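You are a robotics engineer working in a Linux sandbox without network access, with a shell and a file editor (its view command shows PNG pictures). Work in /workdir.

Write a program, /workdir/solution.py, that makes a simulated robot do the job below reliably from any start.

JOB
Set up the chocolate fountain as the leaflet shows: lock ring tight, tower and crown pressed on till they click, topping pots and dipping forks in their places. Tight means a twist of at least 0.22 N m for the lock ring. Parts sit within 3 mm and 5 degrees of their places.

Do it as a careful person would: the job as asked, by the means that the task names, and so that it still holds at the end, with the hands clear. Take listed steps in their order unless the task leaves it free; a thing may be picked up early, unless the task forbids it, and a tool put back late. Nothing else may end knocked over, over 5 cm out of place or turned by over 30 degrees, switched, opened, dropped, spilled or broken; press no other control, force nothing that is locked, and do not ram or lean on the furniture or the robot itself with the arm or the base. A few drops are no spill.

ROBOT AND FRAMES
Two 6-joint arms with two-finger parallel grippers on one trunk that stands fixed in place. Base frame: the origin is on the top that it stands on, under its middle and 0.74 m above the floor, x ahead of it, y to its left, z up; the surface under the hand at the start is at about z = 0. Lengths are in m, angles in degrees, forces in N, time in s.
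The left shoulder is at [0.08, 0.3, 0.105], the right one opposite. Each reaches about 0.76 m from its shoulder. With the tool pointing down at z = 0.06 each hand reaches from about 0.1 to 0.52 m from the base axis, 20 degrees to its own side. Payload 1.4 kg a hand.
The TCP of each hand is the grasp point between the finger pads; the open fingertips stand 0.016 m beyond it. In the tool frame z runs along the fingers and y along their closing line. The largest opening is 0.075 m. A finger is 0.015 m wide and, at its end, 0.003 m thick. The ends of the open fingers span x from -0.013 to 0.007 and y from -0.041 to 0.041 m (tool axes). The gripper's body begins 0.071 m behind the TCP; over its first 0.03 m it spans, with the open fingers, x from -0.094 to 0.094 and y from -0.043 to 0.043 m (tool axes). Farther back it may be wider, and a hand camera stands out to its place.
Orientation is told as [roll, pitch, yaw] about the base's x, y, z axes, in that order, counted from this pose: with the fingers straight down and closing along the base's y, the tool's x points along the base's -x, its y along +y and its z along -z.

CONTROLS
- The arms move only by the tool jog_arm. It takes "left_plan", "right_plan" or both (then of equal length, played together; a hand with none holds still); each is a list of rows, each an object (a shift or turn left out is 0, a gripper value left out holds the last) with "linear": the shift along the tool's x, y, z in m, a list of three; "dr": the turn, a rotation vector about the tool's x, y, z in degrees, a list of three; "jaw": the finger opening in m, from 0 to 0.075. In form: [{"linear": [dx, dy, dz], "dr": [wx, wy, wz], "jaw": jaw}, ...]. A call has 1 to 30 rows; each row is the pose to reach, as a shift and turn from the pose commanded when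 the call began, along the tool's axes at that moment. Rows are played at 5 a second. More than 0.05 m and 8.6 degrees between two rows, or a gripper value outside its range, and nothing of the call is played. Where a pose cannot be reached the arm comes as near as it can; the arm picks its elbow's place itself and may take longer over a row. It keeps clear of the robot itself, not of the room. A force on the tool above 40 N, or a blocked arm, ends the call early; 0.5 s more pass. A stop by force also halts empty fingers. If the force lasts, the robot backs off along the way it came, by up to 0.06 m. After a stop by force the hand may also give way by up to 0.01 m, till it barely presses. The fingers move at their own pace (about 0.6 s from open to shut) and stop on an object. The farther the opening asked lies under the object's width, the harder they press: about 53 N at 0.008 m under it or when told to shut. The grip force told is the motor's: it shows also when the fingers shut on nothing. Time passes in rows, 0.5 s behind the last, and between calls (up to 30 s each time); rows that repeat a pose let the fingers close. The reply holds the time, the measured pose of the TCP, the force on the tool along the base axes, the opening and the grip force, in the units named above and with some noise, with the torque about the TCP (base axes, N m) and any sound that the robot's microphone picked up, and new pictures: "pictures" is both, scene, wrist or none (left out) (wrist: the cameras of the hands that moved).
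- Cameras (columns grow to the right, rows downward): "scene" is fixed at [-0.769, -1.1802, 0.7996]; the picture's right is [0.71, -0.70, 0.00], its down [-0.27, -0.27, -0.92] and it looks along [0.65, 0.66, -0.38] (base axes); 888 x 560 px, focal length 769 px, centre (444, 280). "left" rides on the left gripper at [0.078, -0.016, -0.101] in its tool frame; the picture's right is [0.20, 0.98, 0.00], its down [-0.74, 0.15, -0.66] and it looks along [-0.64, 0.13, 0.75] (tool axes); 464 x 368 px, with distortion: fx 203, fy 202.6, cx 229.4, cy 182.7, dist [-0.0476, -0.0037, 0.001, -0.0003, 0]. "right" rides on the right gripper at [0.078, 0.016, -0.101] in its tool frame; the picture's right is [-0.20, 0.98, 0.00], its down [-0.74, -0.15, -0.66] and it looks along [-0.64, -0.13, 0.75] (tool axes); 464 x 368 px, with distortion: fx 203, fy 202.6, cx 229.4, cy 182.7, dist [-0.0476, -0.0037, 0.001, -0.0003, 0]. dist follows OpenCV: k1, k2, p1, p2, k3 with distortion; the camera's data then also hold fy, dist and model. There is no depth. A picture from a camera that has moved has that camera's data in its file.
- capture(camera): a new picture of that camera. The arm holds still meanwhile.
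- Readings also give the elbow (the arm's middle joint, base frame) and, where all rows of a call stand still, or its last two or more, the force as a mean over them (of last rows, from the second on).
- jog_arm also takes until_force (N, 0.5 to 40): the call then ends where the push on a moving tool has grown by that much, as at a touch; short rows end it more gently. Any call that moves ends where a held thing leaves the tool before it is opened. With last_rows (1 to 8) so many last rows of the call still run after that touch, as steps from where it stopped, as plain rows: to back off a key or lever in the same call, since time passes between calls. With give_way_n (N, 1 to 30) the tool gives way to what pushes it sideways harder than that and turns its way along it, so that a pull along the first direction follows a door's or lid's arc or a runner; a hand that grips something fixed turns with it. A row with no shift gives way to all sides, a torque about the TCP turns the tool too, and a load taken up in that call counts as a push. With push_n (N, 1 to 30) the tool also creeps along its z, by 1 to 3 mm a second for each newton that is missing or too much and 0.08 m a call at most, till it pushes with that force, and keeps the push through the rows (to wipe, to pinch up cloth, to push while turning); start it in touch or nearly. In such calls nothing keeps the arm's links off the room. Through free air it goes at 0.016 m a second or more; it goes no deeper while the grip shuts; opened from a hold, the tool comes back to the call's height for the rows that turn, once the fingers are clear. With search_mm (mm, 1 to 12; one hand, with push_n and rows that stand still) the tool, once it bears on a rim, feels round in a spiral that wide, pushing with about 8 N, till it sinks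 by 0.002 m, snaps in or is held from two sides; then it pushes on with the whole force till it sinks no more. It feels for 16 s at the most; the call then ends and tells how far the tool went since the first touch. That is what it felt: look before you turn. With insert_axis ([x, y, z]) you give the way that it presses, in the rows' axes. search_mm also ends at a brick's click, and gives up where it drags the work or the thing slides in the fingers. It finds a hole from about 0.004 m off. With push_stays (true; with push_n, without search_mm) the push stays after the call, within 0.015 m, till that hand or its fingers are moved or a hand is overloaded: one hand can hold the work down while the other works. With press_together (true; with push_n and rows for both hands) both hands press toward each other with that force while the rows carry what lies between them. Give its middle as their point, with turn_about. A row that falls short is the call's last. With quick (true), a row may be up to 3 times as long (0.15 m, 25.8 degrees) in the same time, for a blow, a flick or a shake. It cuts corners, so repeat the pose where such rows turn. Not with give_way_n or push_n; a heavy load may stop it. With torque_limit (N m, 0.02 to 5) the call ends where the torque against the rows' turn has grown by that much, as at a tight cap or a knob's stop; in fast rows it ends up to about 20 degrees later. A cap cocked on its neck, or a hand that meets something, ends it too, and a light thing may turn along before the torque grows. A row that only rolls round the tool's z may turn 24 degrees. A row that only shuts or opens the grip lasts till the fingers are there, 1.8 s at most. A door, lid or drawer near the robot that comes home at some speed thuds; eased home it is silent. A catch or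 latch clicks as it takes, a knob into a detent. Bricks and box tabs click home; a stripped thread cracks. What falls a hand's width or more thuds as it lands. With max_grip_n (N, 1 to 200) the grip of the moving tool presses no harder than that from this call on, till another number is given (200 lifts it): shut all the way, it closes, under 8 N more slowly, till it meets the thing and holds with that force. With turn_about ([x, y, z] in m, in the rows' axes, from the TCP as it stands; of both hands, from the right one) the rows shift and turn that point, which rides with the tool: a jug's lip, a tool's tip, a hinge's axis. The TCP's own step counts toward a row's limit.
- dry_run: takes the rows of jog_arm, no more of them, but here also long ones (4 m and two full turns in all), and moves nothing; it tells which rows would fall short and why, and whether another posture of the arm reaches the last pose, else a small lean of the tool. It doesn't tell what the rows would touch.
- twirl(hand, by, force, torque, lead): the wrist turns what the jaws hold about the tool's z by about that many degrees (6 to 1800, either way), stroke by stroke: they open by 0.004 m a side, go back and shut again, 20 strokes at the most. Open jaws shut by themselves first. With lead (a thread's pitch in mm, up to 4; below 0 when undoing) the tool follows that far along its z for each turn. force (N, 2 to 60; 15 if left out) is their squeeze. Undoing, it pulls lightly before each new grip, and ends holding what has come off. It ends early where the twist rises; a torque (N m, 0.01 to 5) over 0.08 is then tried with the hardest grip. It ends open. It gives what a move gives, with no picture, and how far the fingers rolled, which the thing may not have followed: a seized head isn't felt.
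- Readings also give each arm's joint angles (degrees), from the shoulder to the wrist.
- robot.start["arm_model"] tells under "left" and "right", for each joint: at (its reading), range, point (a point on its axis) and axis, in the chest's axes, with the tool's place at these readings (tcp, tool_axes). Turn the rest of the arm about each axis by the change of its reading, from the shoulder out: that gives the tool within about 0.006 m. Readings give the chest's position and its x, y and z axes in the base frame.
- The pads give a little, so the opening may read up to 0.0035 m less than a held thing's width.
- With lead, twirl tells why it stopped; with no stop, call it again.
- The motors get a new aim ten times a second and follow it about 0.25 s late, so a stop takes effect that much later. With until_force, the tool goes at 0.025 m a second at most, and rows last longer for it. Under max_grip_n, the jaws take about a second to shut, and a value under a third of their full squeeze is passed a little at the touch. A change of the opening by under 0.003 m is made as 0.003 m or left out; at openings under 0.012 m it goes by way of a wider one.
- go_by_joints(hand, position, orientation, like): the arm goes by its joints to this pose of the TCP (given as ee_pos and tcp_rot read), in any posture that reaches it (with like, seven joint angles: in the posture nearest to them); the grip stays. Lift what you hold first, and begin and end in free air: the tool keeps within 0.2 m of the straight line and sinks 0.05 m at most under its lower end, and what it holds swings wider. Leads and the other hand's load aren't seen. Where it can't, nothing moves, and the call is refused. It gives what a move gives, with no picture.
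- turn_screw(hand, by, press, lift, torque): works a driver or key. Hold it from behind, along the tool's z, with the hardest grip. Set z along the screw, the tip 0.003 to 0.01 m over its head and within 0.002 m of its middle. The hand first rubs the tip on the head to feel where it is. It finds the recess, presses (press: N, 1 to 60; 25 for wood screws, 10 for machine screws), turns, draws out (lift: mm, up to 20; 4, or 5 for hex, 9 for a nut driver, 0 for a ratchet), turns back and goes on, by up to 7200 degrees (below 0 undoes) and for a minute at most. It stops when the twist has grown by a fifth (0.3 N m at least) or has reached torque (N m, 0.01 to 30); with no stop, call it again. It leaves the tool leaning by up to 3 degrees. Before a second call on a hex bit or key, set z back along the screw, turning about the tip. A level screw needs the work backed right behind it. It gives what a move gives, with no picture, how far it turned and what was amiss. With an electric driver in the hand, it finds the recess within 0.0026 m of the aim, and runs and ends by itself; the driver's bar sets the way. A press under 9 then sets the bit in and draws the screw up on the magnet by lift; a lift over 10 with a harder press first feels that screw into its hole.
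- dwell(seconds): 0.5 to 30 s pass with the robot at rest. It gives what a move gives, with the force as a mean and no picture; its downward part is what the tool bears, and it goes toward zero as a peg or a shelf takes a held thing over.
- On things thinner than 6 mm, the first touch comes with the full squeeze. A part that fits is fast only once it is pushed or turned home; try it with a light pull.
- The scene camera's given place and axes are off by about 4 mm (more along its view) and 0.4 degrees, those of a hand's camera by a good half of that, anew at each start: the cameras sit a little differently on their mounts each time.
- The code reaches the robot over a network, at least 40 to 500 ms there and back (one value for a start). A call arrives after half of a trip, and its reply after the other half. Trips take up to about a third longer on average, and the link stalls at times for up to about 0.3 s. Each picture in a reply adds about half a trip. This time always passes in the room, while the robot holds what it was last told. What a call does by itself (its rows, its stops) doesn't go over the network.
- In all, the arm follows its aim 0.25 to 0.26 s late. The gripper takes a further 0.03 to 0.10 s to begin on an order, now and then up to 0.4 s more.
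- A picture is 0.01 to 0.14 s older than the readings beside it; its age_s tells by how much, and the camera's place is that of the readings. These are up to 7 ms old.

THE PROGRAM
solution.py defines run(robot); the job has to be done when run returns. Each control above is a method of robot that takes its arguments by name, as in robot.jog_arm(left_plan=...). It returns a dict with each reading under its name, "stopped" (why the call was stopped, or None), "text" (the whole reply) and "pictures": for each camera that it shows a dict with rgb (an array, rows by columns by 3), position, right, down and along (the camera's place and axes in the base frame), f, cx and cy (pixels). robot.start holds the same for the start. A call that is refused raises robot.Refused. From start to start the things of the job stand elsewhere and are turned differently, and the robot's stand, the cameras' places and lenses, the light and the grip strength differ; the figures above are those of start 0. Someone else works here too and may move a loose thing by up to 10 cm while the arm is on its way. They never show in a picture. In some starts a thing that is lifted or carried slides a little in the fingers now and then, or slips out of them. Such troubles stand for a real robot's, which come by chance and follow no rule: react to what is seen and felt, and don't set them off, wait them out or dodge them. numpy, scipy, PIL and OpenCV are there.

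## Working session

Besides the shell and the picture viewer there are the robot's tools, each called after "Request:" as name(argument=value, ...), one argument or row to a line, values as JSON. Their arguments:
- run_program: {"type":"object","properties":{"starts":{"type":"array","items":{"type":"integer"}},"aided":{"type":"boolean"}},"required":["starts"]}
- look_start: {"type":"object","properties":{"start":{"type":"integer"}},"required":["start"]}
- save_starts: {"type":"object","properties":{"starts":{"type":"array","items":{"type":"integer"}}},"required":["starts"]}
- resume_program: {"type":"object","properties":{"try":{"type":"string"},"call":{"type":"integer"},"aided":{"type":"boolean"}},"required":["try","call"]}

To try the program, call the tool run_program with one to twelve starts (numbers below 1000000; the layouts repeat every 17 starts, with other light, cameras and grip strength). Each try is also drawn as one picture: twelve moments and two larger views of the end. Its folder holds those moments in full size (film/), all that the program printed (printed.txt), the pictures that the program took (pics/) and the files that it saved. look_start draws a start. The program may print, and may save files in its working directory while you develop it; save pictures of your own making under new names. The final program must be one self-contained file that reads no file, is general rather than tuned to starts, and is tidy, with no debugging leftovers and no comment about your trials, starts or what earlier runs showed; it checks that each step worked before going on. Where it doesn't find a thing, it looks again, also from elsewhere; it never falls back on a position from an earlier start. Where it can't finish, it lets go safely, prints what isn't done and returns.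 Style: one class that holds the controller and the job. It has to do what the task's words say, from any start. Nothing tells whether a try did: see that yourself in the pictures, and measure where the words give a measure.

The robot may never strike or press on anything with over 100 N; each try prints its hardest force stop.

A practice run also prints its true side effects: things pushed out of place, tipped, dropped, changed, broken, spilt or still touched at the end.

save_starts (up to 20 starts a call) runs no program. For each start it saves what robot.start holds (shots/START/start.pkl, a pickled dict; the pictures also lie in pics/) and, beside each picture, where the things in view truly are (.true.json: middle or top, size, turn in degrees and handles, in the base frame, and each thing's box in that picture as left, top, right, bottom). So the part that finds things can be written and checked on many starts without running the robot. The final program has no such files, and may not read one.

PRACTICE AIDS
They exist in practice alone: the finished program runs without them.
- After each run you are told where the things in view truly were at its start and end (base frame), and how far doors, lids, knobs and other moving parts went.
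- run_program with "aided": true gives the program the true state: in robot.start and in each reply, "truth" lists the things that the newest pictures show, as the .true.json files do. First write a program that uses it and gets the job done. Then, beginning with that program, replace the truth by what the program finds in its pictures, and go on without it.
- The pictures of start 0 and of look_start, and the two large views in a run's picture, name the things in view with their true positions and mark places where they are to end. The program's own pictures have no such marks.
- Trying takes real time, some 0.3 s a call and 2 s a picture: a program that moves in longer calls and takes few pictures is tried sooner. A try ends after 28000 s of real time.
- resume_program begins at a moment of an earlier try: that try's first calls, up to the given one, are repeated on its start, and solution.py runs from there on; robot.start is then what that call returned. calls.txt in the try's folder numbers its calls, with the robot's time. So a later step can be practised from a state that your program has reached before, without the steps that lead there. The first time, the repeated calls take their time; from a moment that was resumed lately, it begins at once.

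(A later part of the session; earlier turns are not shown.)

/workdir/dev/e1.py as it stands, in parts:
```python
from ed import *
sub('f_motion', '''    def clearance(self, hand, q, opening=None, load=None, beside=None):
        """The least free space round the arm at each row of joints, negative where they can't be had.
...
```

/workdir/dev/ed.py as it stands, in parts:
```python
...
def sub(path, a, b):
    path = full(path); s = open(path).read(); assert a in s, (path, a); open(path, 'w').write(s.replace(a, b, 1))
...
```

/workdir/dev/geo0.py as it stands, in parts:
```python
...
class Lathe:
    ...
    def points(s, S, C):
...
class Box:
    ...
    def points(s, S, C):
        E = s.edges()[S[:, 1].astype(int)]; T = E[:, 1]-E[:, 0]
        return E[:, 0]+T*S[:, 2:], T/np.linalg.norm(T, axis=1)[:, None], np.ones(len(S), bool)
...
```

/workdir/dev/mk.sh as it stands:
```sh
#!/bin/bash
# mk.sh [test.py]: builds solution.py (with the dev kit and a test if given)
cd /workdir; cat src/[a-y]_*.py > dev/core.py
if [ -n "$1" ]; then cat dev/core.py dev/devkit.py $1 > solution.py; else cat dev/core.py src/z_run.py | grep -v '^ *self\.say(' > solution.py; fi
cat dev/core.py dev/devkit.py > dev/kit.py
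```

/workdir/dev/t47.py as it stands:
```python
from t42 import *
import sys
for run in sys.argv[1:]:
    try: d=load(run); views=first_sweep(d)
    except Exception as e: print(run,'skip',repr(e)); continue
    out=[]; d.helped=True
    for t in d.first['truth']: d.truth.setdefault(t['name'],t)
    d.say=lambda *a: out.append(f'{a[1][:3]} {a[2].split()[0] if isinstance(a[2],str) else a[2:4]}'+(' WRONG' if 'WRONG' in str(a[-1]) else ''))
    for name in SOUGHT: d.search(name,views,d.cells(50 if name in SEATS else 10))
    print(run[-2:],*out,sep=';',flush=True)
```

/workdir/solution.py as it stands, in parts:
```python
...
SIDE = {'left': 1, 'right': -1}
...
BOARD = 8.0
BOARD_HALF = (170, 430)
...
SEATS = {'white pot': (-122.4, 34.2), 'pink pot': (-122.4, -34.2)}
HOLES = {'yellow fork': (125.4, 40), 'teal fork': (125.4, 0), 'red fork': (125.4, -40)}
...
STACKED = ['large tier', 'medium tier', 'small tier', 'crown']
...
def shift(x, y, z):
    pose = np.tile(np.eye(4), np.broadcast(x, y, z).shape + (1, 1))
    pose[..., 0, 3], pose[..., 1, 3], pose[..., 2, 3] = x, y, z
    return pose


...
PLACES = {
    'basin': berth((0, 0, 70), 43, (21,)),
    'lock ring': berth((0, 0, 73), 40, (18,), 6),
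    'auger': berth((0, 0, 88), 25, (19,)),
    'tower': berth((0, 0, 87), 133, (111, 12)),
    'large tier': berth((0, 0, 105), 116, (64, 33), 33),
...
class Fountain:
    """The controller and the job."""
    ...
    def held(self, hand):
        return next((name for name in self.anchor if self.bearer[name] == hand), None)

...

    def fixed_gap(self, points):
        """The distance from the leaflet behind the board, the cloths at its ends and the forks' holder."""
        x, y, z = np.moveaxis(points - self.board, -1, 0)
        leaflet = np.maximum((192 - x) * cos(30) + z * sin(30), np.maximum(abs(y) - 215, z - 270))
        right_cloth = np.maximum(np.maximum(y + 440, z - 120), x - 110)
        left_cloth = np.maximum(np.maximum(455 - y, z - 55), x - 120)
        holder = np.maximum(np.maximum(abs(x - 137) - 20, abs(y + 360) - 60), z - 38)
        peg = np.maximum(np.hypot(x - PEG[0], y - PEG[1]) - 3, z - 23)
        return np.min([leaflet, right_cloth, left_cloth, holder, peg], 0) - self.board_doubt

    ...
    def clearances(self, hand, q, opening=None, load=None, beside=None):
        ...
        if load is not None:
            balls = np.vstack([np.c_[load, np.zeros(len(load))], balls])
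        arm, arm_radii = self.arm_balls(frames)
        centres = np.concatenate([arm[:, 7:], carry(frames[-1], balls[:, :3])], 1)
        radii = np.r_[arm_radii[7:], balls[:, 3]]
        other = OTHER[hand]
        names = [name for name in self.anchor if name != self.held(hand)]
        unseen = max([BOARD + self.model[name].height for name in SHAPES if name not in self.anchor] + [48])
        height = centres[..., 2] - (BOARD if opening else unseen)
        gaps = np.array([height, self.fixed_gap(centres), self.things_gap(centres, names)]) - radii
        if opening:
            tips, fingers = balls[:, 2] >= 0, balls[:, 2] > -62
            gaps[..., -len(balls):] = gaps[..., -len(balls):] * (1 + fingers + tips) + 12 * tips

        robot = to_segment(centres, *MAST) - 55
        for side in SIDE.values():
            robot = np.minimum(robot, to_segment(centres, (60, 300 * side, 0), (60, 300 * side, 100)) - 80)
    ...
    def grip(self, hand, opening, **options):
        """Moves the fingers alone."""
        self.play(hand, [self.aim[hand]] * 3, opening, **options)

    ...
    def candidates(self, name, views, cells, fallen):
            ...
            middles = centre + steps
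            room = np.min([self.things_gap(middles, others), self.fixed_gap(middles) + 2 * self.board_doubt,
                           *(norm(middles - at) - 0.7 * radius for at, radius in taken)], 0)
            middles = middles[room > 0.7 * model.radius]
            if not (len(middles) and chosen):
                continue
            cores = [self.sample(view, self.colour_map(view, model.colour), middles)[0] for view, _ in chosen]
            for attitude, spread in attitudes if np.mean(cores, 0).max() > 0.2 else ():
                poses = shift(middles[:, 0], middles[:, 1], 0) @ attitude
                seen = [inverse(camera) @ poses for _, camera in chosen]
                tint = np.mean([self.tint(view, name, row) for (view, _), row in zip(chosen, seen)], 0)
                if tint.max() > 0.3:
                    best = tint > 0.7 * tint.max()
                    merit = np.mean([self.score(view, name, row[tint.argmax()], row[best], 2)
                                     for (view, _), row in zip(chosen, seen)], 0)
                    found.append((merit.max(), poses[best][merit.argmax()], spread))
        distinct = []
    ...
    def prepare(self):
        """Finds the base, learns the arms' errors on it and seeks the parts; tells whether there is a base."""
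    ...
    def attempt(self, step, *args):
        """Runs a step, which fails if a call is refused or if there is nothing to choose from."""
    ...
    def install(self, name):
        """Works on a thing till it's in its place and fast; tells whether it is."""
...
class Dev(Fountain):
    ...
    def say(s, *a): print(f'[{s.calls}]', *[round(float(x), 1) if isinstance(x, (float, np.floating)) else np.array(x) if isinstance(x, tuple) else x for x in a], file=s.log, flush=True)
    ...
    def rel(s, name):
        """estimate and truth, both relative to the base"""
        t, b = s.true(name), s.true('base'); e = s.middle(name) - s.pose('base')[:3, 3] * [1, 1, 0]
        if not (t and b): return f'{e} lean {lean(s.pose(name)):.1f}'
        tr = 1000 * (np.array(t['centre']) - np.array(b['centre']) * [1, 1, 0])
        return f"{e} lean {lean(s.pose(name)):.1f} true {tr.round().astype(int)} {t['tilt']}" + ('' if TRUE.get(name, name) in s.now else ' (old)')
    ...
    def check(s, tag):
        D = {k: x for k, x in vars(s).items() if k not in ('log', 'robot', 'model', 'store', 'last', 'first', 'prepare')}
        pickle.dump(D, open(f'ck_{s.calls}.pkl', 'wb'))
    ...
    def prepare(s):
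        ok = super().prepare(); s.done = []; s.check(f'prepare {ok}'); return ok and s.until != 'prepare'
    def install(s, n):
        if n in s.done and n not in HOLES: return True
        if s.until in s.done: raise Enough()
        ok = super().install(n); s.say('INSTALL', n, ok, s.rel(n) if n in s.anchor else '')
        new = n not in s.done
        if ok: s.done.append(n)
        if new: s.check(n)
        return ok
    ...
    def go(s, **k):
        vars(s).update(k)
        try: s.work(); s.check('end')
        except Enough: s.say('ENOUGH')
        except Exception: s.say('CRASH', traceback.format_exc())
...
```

```bash
cd /workdir/dev && mkdir -p out && (timeout 560 python t47.py 037_start80 037_start81 037_start82 037_start83 037_start84 037_start85 > out/a.txt 2>&1 &  timeout 560 python t47.py 037_start86 037_start87 037_start88 037_start89 037_start90 037_start91 > out/b.txt 2>&1; wait); cat out/a.txt out/b.txt
```

```text
80;bas 69/11;aug 67/20;lar 59/24;med 68/22;sma 64/30;loc 96/23;pin 68/0;yel 70/0;tea 66/0;red 65/0;tow 66/35;cro 91/47;whi 0/63 WRONG
81;bas 69/9;aug 72/24;lar 69/32;med 65/28;sma 64/31;loc 100/0;pin 67/0;yel 79/0;tea 69/0;red 77/0;tow 63/31;cro 84/48;whi 71/23
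82;bas 75/6;aug 63/19;lar 61/23;med 64/28;sma 66/29;loc 84/0;pin 80/78;yel 72/0;tea 69/0;red 73/0;tow 62/30;cro 88/31;whi 57/25
83;bas 69/0;aug 71/22;lar 56/27;med 61/20;sma 60/31;loc 91/0;pin 79/0;yel 74/0;tea 65/0;red 76/0;tow 66/31;cro 95/52;whi 68/24
86;bas 64/11;aug 73/22;lar 63/22;med 66/26;sma 64/26;loc 85/26;pin 66/0;yel 71/0;tea 57/0;red 65/0;tow 56/37;cro 83/50;whi 73/20
87;bas 78/12;aug 65/25;lar 70/27;med 76/27;sma 63/27;loc 91/0;pin 67/0;yel 75/0;tea 65/0;red 79/0;tow 66/35;cro 83/47;whi 65/24
88;bas 68/22;aug 77/24;lar 71/31;med 57/31;sma 63/36;loc 93/14;pin 69/0;yel 71/0;tea 70/0;red 72/0;tow 70/28;cro 93/46;whi 77/22
89;bas 75/24;aug 59/28;lar 76/32;med 75/27;sma 64/36;loc 82/13;pin 67/41;yel 71/0;tea 70/0;red 74/0;tow 63/40;cro 90/39;whi 64/29
```

```bash
cd /workdir && grep -h SEARCH runs/037_start80/dev.txt | sed 's/  */ /g'; grep -h CK runs/037_start80/dev.txt | awk '{print $1,$3,$4}' | tr '\n' ' '; cat dev/t42.py | head -30; cat dev/x8.py dev/x6.py; ls runs/037_start80; cat runs/037_start80/printed.txt
```

```text
[87] SEARCH basin 69/10 6s 
[87] SEARCH auger 65/20 21s 
[87] SEARCH large tier 59/23 7s 
[87] SEARCH medium tier 68/22 6s 
[87] SEARCH small tier 66/31 5s 
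[87] SEARCH lock ring 96/20 3s 
[87] SEARCH pink pot 69/0 2s 
[87] SEARCH yellow fork 65/0 2s 
[87] SEARCH teal fork 45/0 2s 
[87] SEARCH red fork 64/0 2s 
[87] SEARCH tower 65/36 61s 
[87] SEARCH crown 91/49 6s 
[87] SEARCH white pot 0/63 7s WRONG [198.1 386.3 18.7] lean 15.9 true [187 387 24] 0
[230] SEARCH tower 70/25 23s 
[87] prepare True [115] basin t=288 [190] lock ring [213] auger t=522 [337] tower t=805 [369] large tier [403] medium tier [436] small tier [464] crown t=1075 [495] white pot [529] pink pot [606] yellow fork [646] teal fork [684] red fork [698] end t=1559 from off import *
import sys
def first_sweep(d):
    vs=[v for v in d.raw if v['phase']=='survey']; out=[vs[0]]
    stop=int([l for l in open(d.folder+'/dev.txt') if 'SEARCH basin' in l][0].split(']')[0][1:])
    nxt=next(v for v in d.raw if v['n']>stop)
    raw=[v for v in vs if v['n']<=stop]
    # the first picture of each survey is not used
    raw=[v for i,v in enumerate(raw) if i and raw[i-1]['hand']==v['hand']]
    at(d,raw[-1]['n']); m=nxt['before']; d.state,d.spread=m['state'].copy(),np.float64(m['spread']); d.anchor={'base':m['anchor']['base']}
    import glob; ck=sorted(glob.glob(d.folder+'/ck_*.pkl'),key=lambda f:int(f.split('ck_')[1][:-4]))[0]; D=pickle.load(open(ck,'rb')); d.wood=D['wood']; d.known=D
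    return [d.fat(v) for v in raw]
if __name__=='__main__':
    d=load(sys.argv[1]); views=first_sweep(d); vs=[(v,d.camera(v)) for v in views]; ims=[]
    for name in sys.argv[2:]:
        P=d.known['anchor'][name]@twist(d.known['state'][d.slot[name]])
        kept=d.state.copy(),d.spread.copy(),dict(d.anchor)
        d.suppose(name,P,d.attitudes(name,False)[0][1]); first=True
        for v,c in d.best_views(vs,carry(P,d.model[name].spots).mean(0)[None],4)[0]:
            d.loosen(v.hand,0); f=d.locate(v,name)
            print(name,v.n,f'share {f.share:.2f} n {f.count} tint {d.tint(v,name,f.seen):.2f} s {f.surprise:.0f} dist {norm(f.seen[:3,3]):.0f}')
            if first: d.unsettle(name,(15,15,0,0,0,0)); first=False
            d.absorb(v,name,f); ims.append(draw(d,v,[name],3,f.seen,300)); ims.append(draw(d,v,[name],3,f.seen,300))
            u=d.project(v,carry(f.seen,d.model[name].middle[None]))[0]; ims[-1]=cv2.getRectSubPix(cv2.resize(v.lens['rgb'],None,fx=3,fy=3,interpolation=cv2.INTER_CUBIC),(300,300),tuple(map(float,3*u)))
        d.state,d.spread,d.anchor=kept
    save(ims,4)
class X(Dev):
    def hook(s, name, goal, gate):
        hand = s.bearer[name]
        aside, height, tilt, push = (np.interp(np.arange(22), (0, 1, 4, 10, 18, 21), row) for row in HOOKING)
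        mouths = shift(aside, 0, gate + MOUTH + height) @ turn('y', tilt) @ shift(0, 0, -MOUTH)
        sides = turn('z', np.arange(0, 360, 30))
        q = s.solve(hand, s.bring(name, goal() @ sides @ mouths[0]))
        ease = np.minimum(s.clearance(hand, q, s.hold[hand].opening), 20) - norm(q - s.joints(hand)) / 5
        s.say('ease', ease)
        side = sides[ease.argmax()]
        for ex, ey in ((0, 0), (2, 0), (-2, 0), (0, 2), (0, -2), (0, 3.5), (3.5, 0)):
            g = lambda: goal() @ side @ shift(ex, ey, 0)
            if not s.align(name, lambda: g() @ mouths[0]): s.say('no align'); break
            s.trace(hand, s.bring(name, g() @ mouths), push)
            s.watch(hand, name)
            s.say('HOOK', ex, ey, s.miss(name, goal()), s.reading[hand + '_force'], s.rel(name), s.true('base')['centre'], s.true('tower')['centre'])
            s.glide(hand, up(gate + 3 - s.miss(name, goal())[1], s.pose(hand)), 4)
        return super().hook(name, goal, gate)
def run(robot):
    X.resume(robot, '031_start35', 339).go(limit=900)
def run(robot):
    d = Dev.resume(robot, '/workdir/runs/029_start0/ck_426.pkl')
    Dev.go(d, 'crown')
calls.txt
ck_115.pkl
ck_190.pkl
ck_213.pkl
ck_337.pkl
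ck_369.pkl
ck_403.pkl
ck_436.pkl
ck_464.pkl
ck_495.pkl
ck_529.pkl
ck_606.pkl
ck_646.pkl
ck_684.pkl
ck_698.pkl
ck_87.pkl
dev.txt
film
film.png
pics
printed.txt
routes.pkl
solution.py
views.pkl
The fountain is set up.
```

```bash
cd /workdir && for d in runs/03[2-7]_*; do [ -f $d/dev.txt ] && sed 's/  */ /g' $d/dev.txt | grep -E "FORGET|left the|slip" | cut -c1-170 | sed "s|^|$(basename $d) |"; done | head -70; grep -il "slip\|left the" runs/038*/calls.txt; head -5 runs/038_start102/calls.txt | cut -c1-200
```

```text
033_start57 [223] FORGET tower [ 213.6 -170.8 29.1] lean 94.6 true [ 174 -178 28] 95
033_start58 [226] FORGET tower [ 228.5 -203.4 27.8] lean 94.5 true [ 202 -252 29] 95
033_start58 [366] FORGET small tier [ 191.5 -306.7 17.9] lean 1.9 true [ 190 -306 21] 0
033_start61 [257] FORGET large tier [ -23. -185.4 22.2] lean 0.5 true [ -33 -277 23] 0
033_start62 [289] FORGET large tier [ 73.6 -264.1 21.2] lean 0.3 true [ 18 -298 23] 0
033_start62 [478] FORGET pink pot [ -2.6 128. 35.4] lean 0.5 true [ -4 127 34] 0
033_start63 [228] FORGET tower [ 143.3 -187.3 27.1] lean 93.8 true [ 119 -225 29] 95
033_start64 [167] FORGET lock ring [ 0.2 0.5 96.1] lean 0.1 true [ 0 0 95] 0
033_start65 [220] FORGET tower [179.9 -80.7 28.5] lean 94.0 true [124 -41 29] 95
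034_start54 [188] FORGET teal fork [ 248.9 -355. 65.5] lean 1.0 true [ 259 -242 65] 10
034_start54 [310] FORGET red fork [ 248.4 -439.5 65.7] lean 0.6 true [ 236 -324 65] 9
034_start59 [291] FORGET pink pot [-34.1 124.6 32.3] lean 1.1 true [-35 123 34] 0
034_start59 [299] FORGET red fork [ -43.8 -124.8 72.2] lean 2.9 true [ -42 -125 74] 3
034_start61 [231] FORGET red fork [ 189.3 -390.9 65.3] lean 1.1 true [ 119 -135 107] 47
034_start65 [293] FORGET pink pot [ -8.7 128.5 33. ] lean 0.2 true [ -7 127 34] 0
034_start65 [301] FORGET red fork [ -67.8 -114.4 72.5] lean 2.8 true [ -69 -113 74] 3
036_start68 [316] !! jog_arm stopped in row 6 (right hand): the held thing left the tool; the commanded pose is now the measured one {'stopped in row 6 (right hand)': 'the held thing
036_start68 [316] FORGET medium tier [ 112. -367.8 63.5] lean 0.5 true [ 111 -369 22] 0
036_start68 [332] FORGET medium tier [ 111.6 -369.4 20.8] lean 0.3 true [ 59 -307 22] 0
036_start68 [491] !! jog_arm stopped in row 5 (left hand): the held thing left the tool; the commanded pose is now the measured one {'stopped in row 5 (left hand)': 'the held thing l
036_start68 [491] FORGET pink pot [258.1 289.4 55. ] lean 0.6 true [249 291 24] 0
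036_start69 [217] FORGET tower [ 244.6 -122.8 28.3] lean 94.5 true [ 188 -141 29] 95
036_start71 [593] FORGET red fork [ 44.8 123.8 72.9] lean 0.0 true [ 45 126 74] 4
036_start72 [251] FORGET tower [ 202.7 -179.9 27.6] lean 94.3 true [ 177 -249 29] 95
036_start72 [266] FORGET tower [ 179.3 -246.3 28.4] lean 94.4 true [ 177 -249 29] 95
036_start72 [280] FORGET tower [ 179.1 -247.1 27.5] lean 94.0 true [ 177 -249 29] 95
036_start72 [291] FORGET tower [ 179. -246.8 27.6] lean 94.1 true [ 177 -249 29] 95
036_start72 [305] FORGET tower [ 179.2 -248.3 27.4] lean 94.5 true [ 177 -249 29] 95
036_start74 [216] FORGET tower [ 215.2 -169.5 29.2] lean 94.7 true [ 174 -177 28] 95
036_start74 [452] FORGET pink pot [251.9 342.3 21.1] lean 11.3 true [328 277 16] 0
036_start75 [269] FORGET tower [ 229. -202.1 27.7] lean 93.3 true [ 202 -251 29] 95
036_start75 [501] FORGET white pot [292.6 385.5 15.1] lean 13.7 true [288 389 24] 0
036_start77 [115] FORGET lock ring [203.4 162.5 19.4] lean 0.1 true [145 200 19] 0
037_start80 [216] FORGET tower [ 142.5 -188.1 28.2] lean 95.8 true [ 119 -225 29] 95
037_start81 [220] FORGET tower [ 248.3 -204.9 29.3] lean 94.3 true [ 192 -240 29] 95
037_start82 [224] FORGET tower [178.9 -80.8 29. ] lean 93.9 true [126 -42 29] 95
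037_start83 [219] FORGET tower [ 160.2 -167.4 26.9] lean 95.1 true [ 151 -160 29] 95
037_start84 [317] FORGET tower [136.7 402.6 67.9] lean 1.4 true [ 197 -218 29] 95
037_start84 [334] FORGET tower [134.2 403.3 67.8] lean 1.7 true [ 197 -218 29] 95
037_start84 [660] FORGET pink pot [316.9 315.3 22.5] lean 13.2 true [315 318 21] 14
037_start84 [828] FORGET red fork [ 268.2 -413.5 65.1] lean 6.1 true [ 231 -398 65] 7
037_start85 [288] FORGET large tier [ 63.5 -247.1 21.5] lean 0.3 true [ 11 -276 23] 0
037_start86 [255] FORGET tower [ 238.1 -130.9 27.1] lean 93.9 true [ 180 -149 29] 95
037_start88 [87] FORGET basin [ 4.7 277.6 22.7] lean 0.6 true [ 41 239 23] 0
037_start89 [114] FORGET lock ring [110.5 8.8 18.8] lean 0.2 true [112 8 19] 0
037_start89 [230] FORGET tower [ 204.2 -184.9 28.4] lean 94.6 true [ 178 -246 29] 95
1 4.2 s jog_arm
2 7.3 s jog_arm
3 7.6 s capture
4 15.7 s jog_arm
5 16.0 s capture
```

View /workdir/start0/pics/000_scene.png

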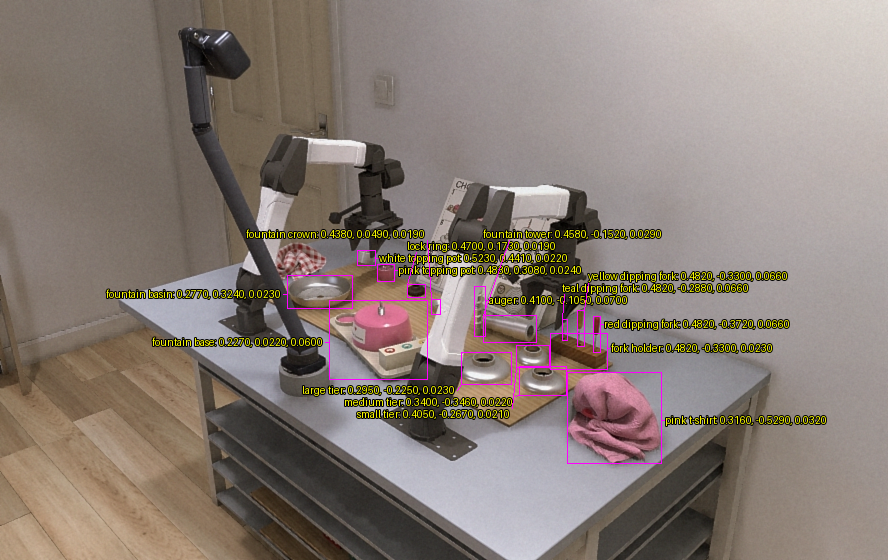

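```bash
cd /workdir && cat dev/off.py dev/replay.py dev/t54.py dev/ed.py dev/sheet.py; ls runs/038_start98 runs/038_start98/film
```

```text
from kit import *
import os
os.chdir('/workdir/v')
class Fake:
    """kinematic stand-in: follows the rows exactly"""
    def __init__(s, start): s.start = start; s.f = None; s.calls = 0
    def jog_arm(s, **k):
        s.calls += 1; out = {'stopped': None, 'text': ''}
        for h in SIDE:
            if h+'_plan' in k:
                r = k[h+'_plan'][-1]; T = s.f.aim[h] @ twist(np.r_[np.array(r['linear'])*1000, r['dr']])
                out[h+'_ee_pos'] = T[:3, 3]/1000; out[h+'_tcp_rot'] = Rotation.from_matrix((T @ turn('y', 180))[:3, :3]).as_euler('xyz', degrees=True); out[h+'_finger_gap'] = r['jaw']
        return out
    def capture(s, camera):
        s.calls += 1; C = s.f.read_pose(camera) @ s.f.mount[camera]
        return {'pictures': {camera: dict(s.start['pictures'][camera], position=C[:3, 3] / 1000, right=C[:3, 0], down=C[:3, 1], along=C[:3, 2])}}
def fresh(start, cls=Dev):
    if isinstance(start, int): start = pickle.load(open(f'/workdir/shots/{start}/start.pkl', 'rb'))
    r = Fake(start); d = cls(r); r.f = d; return d
def put(d, h, q):
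    T = d.chain(h, q)[-1]; d.aim[h] = T
    d.reading[h+'_ee_pos'] = T[:3, 3]/1000; d.reading[h+'_tcp_rot'] = Rotation.from_matrix((T @ turn('y', 180))[:3, :3]).as_euler('xyz', degrees=True)
def load(run):
    """an old-style dump, or a run's stored pictures"""
    import glob
    folder = glob.glob(f'/workdir/runs/{run}*')[0]
    if os.path.exists(folder + '/dump.pkl'):
        D = pickle.load(open(folder + '/dump.pkl', 'rb')); d = fresh(D['start']); d.truth = D['truth']; d.raw = D['views']
        n = len(D['state']); d.state[:n] = D['state']; d.spread[:n, :n] = D['spread']; d.anchor = D['anchor']; d.bearer = D.get('bearer', dict.fromkeys(d.anchor))
    else:
        f = open(folder + '/views.pkl', 'rb'); d = fresh(pickle.load(f)); d.raw = []
        try:
            while 1: d.raw.append(pickle.load(f))
        except EOFError: pass
    d.say = print; d.folder = folder
    return d
def restore(d, call):
    D = pickle.load(open(f'{d.folder}/ck_{call}.pkl', 'rb')); vars(d).update(D)
def at(d, n):
    """the program's memory just before it used picture n"""
    for v in d.raw:
        if v['n'] <= n: d.truth.update(v['truth'])
    v = d.fat(next(v for v in d.raw if v['n'] == n)); m = v.before
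    d.state, d.spread, d.anchor, d.bearer = m['state'].copy(), np.float64(m['spread']), dict(m['anchor']), dict(m['bearer']); d.reading.update(m['reading']); d.now = v.truth
    d.board, d.board_doubt = m['board'], m['board_doubt']
    return v
def after(d, n):
    """picture n, with the memory after it was used"""
    v = at(d, n); q = d.quiet; d.quiet = True
    for name in sorted(d.anchor, key=lambda k: d.bearer[k] not in SIDE): d.observe(v, name)
    d.quiet = q; return v
def draw(d, v, names=None, k=2, seen=None, crop=None):
    im = cv2.resize(v.lens['rgb'], None, fx=k, fy=k, interpolation=cv2.INTER_CUBIC); cam = d.camera(v); U = []
    for n in (names if names is not None else d.anchor):
        Z = inverse(cam) @ d.pose(n) if seen is None else seen
        u = d.project(v, carry(Z, d.edges(n, Z, cam if seen is None else None)[0])); u = u[d.pick_pixels(v.free, u)]; U.append(u)
        for x, y in (u+.5)*k-.5: cv2.circle(im, (int(x*16), int(y*16)), 12, (0, 255, 0), -1, cv2.LINE_AA, 4)
    if crop:
        u = np.vstack(U + [np.zeros((0, 2))]); c = (u.max(0)+u.min(0))/2*k if len(u) else np.array([232, 184])*k; im = cv2.getRectSubPix(im, (crop, crop), tuple(map(float, c)))
    cv2.putText(im, f'{v.n}{v.hand[0]}', (3, 14), 0, .5, (0, 255, 255), 1)
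    return im
def save(ims, cols=3, out='/workdir/v/a.png'):
    h = max(i.shape[0] for i in ims); w = max(i.shape[1] for i in ims)
    W = np.zeros((h*((len(ims)+cols-1)//cols), w*cols, 3), np.uint8)
    for k, i in enumerate(ims): W[k//cols*h:k//cols*h+i.shape[0], k%cols*w:k%cols*w+i.shape[1]] = i
    cv2.imwrite(out, W[..., ::-1])
from off import *
import json,glob
class Tape:
    """the pictures of a clean run, with the filter rebuilt from them"""
    def __init__(s, run):
        s.folder=glob.glob(f'/workdir/runs/{run}*')[0]; s.start=int(s.folder.split('start')[-1]); s.d=fresh(s.start); s.d.say=lambda *a:0
        s.pics=sorted((int(os.path.basename(f).split('_')[0]),os.path.basename(f).split('_')[1][:-4]) for f in glob.glob(s.folder+'/pics/*.png') if 'scene' not in f)
        s.true={t['name']:t for f in glob.glob(f'/workdir/shots/{s.start}/pics/*.true.json') for t in json.load(open(f))['things']}
    def look(s, n, gap=75):
        hand=dict(s.pics)[n]; d=s.d; f=f'{s.folder}/pics/{n:03d}_{hand}'
        pic=dict(json.load(open(f+'.json')),rgb=cv2.imread(f+'.png')[...,::-1].copy())
        put(d,hand,d.told_joints(hand,d.told_camera(pic)@inverse(d.mount[hand]))); d.reading[hand+'_finger_gap']=gap/1000
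        d.robot.r.capture=lambda camera:{'pictures':{hand:pic}}
        v=d.look(hand); v.n=n; return v
    def prepare(s, last):
        d=s.d; views=[]
        for n,h in s.pics:
            if 0<n<=last:
                v=s.look(n)
                if 'base' not in d.anchor: d.spot_base(v)
                else: d.observe(v,'base')
                views.append(v)
        d.find_board(views[:18]); d.board_doubt=6.; return views
    def shifted(s, name):
        return 1000*np.array(s.true[TRUE.get(name,name)]['centre'])+(s.d.pose('base')[:3,3]-1000*np.array(s.true['fountain base']['centre']))*[1,1,0]
from replay import *
t=Tape('038_start98'); d=t.d; d.limit=1e9; t.prepare(88); print(d.board, d.pose('base')[:3,3])
for n in list(PLACES)[:-2]: d.suppose(n,d.place(n),(.5,.5,1,.5,.5,5),'base')
for n in ('teal fork','red fork'): d.suppose(n,shift(*(t.shifted(n)-d.model[n].middle)),(3,3,.7,5,5,.1))
put(d,'left',PARKED)
for n in (643,646,650):
    v=t.look(n,30); d.survey_fountain(v,None); print(n,d.observe(v,'teal fork'),d.observe(v,'red fork'),d.middle('teal fork'))
t0=time.process_time(); c=d.plan('teal fork'); print(c.hand,c.ratings,c.merit,d.detour,time.process_time()-t0)
d.taken_from=d.pose('teal fork'); d.hold['right']=c.grip
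v=t.look(657,11); d.suppose('teal fork',up(45,d.taken_from),(1.5,1.5,1.5,2,4,2),'right'); print(d.measure(v,'teal fork'),d.middle('teal fork'),lean(d.pose('teal fork')))
g=d.present_grip('teal fork'); print(untwist(g.pose), untwist(c.grip.pose),d.joints('right'))
way=PLACES['teal fork']; r,spun=d.best_spin('right','teal fork',d.place('teal fork'),g,(way.end,way.clear)); print('rating',r)
goal=d.solve('right',up(way.clear+3,spun@g.pose)); print(goal,d.clearances('right',np.array([d.joints('right'),goal]),load=d.load('right')))
for b in range(4):
    t0=time.process_time(); r=Fountain.route(d,'right',goal,b); print(b,r and len(r),time.process_time()-t0)
t0=time.process_time(); print([p[:3,3] for _,p in d.stopovers('teal fork',[SimpleNamespace(hand='right',grip=g,ratings=[])])],time.process_time()-t0)
def full(path): return '/workdir/' + (path if '/' in path else 'src/' + path.removesuffix('.py') + '.py')
def sub(path, a, b):
    path = full(path); s = open(path).read(); assert a in s, (path, a); open(path, 'w').write(s.replace(a, b, 1))
def between(path, a, b, new):
    """replaces from a up to (not including) b; b None = to the end"""
    path = full(path); s = open(path).read(); i = s.index(a); j = len(s) if b is None else s.index(b, i + 1); open(path, 'w').write(s[:i] + new + s[j:])
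import sys,glob,cv2,numpy as np,os
run,lo,hi,cols,k=sys.argv[1],int(sys.argv[2]),int(sys.argv[3]),int(sys.argv[4]),float(sys.argv[5])
fs=[f for f in sorted(glob.glob(f'/workdir/runs/{run}/pics/*.png'),key=lambda f:int(os.path.basename(f).split('_')[0])) if lo<=int(os.path.basename(f).split('_')[0])<=hi]
ims=[]
for f in fs:
    im=cv2.resize(cv2.imread(f),None,fx=k,fy=k,interpolation=cv2.INTER_AREA if k<1 else cv2.INTER_CUBIC); cv2.putText(im,os.path.basename(f)[:-4],(3,14),0,.5,(0,255,255),1); ims.append(im)
h,w=ims[0].shape[:2]; W=np.zeros((h*((len(ims)+cols-1)//cols),w*cols,3),np.uint8)
for i,im in enumerate(ims): W[i//cols*h:i//cols*h+h,i%cols*w:i%cols*w+w]=im
cv2.imwrite('/workdir/v/a.png',W)
runs/038_start98:
calls.txt
film
film.png
pics
printed.txt
solution.py

runs/038_start98/film:
00_0s.png
01_46s.png
02_90s.png
03_145s.png
04_248s.png
05_359s.png
06_503s.png
07_702s.png
08_978s.png
09_1147s.png
10_1341s.png
11_1565s.png
```

```bash
cd /workdir/dev && cp -r ../src src_bak7 && python - <<'E'
from ed import *
sub('f_motion', '''    def fixed_gap(self, points):''', '''    def floor(self, points):
        """The height of the board or of the table under these points."""
        return BOARD * (abs(points - self.board)[..., :2] < np.add(BOARD_HALF, self.board_doubt)).all(-1)

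    def fixed_gap(self, points):''')
sub('f_motion', "(BOARD if opening else unseen)", "(self.floor(centres) if opening else unseen)")
sub('g_find', "shift(middles[:, 0], middles[:, 1], 0) @ attitude", "shift(middles[:, 0], middles[:, 1], self.floor(middles) - BOARD) @ attitude")
E
cat > x11.py <<'E'
class X(Dev):
    cut = None; drops = ()
    def follow(s, hand, waypoints, pace=40.0, **o):
        name = s.held(hand)
        if name in s.drops and not (name == 'tower' and s.detour):
            s.drops.remove(name); s.cut = s.luck.choice([0, 0, 3, 5, 8])
        return super().follow(hand, waypoints, pace, **o)
    def play(s, hand, poses, jaw=None, **o):
        if s.cut is None: return super().play(hand, poses, jaw, **o)
        cut, s.cut = s.cut, None
        if cut: super().play(hand, poses[:cut])
        s.say('DROP', s.held(hand), cut, s.rel(s.held(hand)))
        s.grip(hand, s.hold[hand].width + 7); s.grip(hand, 0)
        return False
    def find(s, n):
        s.check('find ' + n); return super().find(n)
    def forget(s, n):
        s.say('FORGET', n, s.rel(n)); Fountain.forget(s, n)
    def work(s):
        s.prepare(); s.luck = np.random.default_rng(int(1e6 * abs(s.first['left_ee_pos'][2] + s.first['right_ee_pos'][0])))
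        s.drops = ['auger', *s.luck.choice(['lock ring', 'tower', 'basin'], 1), *s.luck.choice(STACKED, 1), *s.luck.choice(list(HOLES), 2, replace=False)]
        s.say('DROPS', *s.drops); broken = False
        for n in PLACES:
            if n in SEATS or broken and n not in HOLES: continue
            s.limit = s.calls + 300
            try: ok = s.install(n)
            except Enough: ok = False
            s.limit = s.calls + 100
            if not ok:
                s.say('GAVE UP', n); broken |= n != 'auger'
                for hand in SIDE: s.attempt(s.retire, hand)
        for hand in SIDE: s.attempt(s.retire, hand)
def run(robot):
    X(robot).go(limit=950, helped=False)
E
./mk.sh dev/x11.py && python -c "
import ast;ast.parse(open('/workdir/solution.py').read())" && timeout 300 python t47.py 037_start80
```

```text
80;bas 69/11;aug 67/20;lar 59/24;med 68/22;sma 64/32;loc 96/23;pin 68/0;yel 70/0;tea 66/0;red 65/0;tow 66/35;cro 91/49;whi 0/63 WRONG
```

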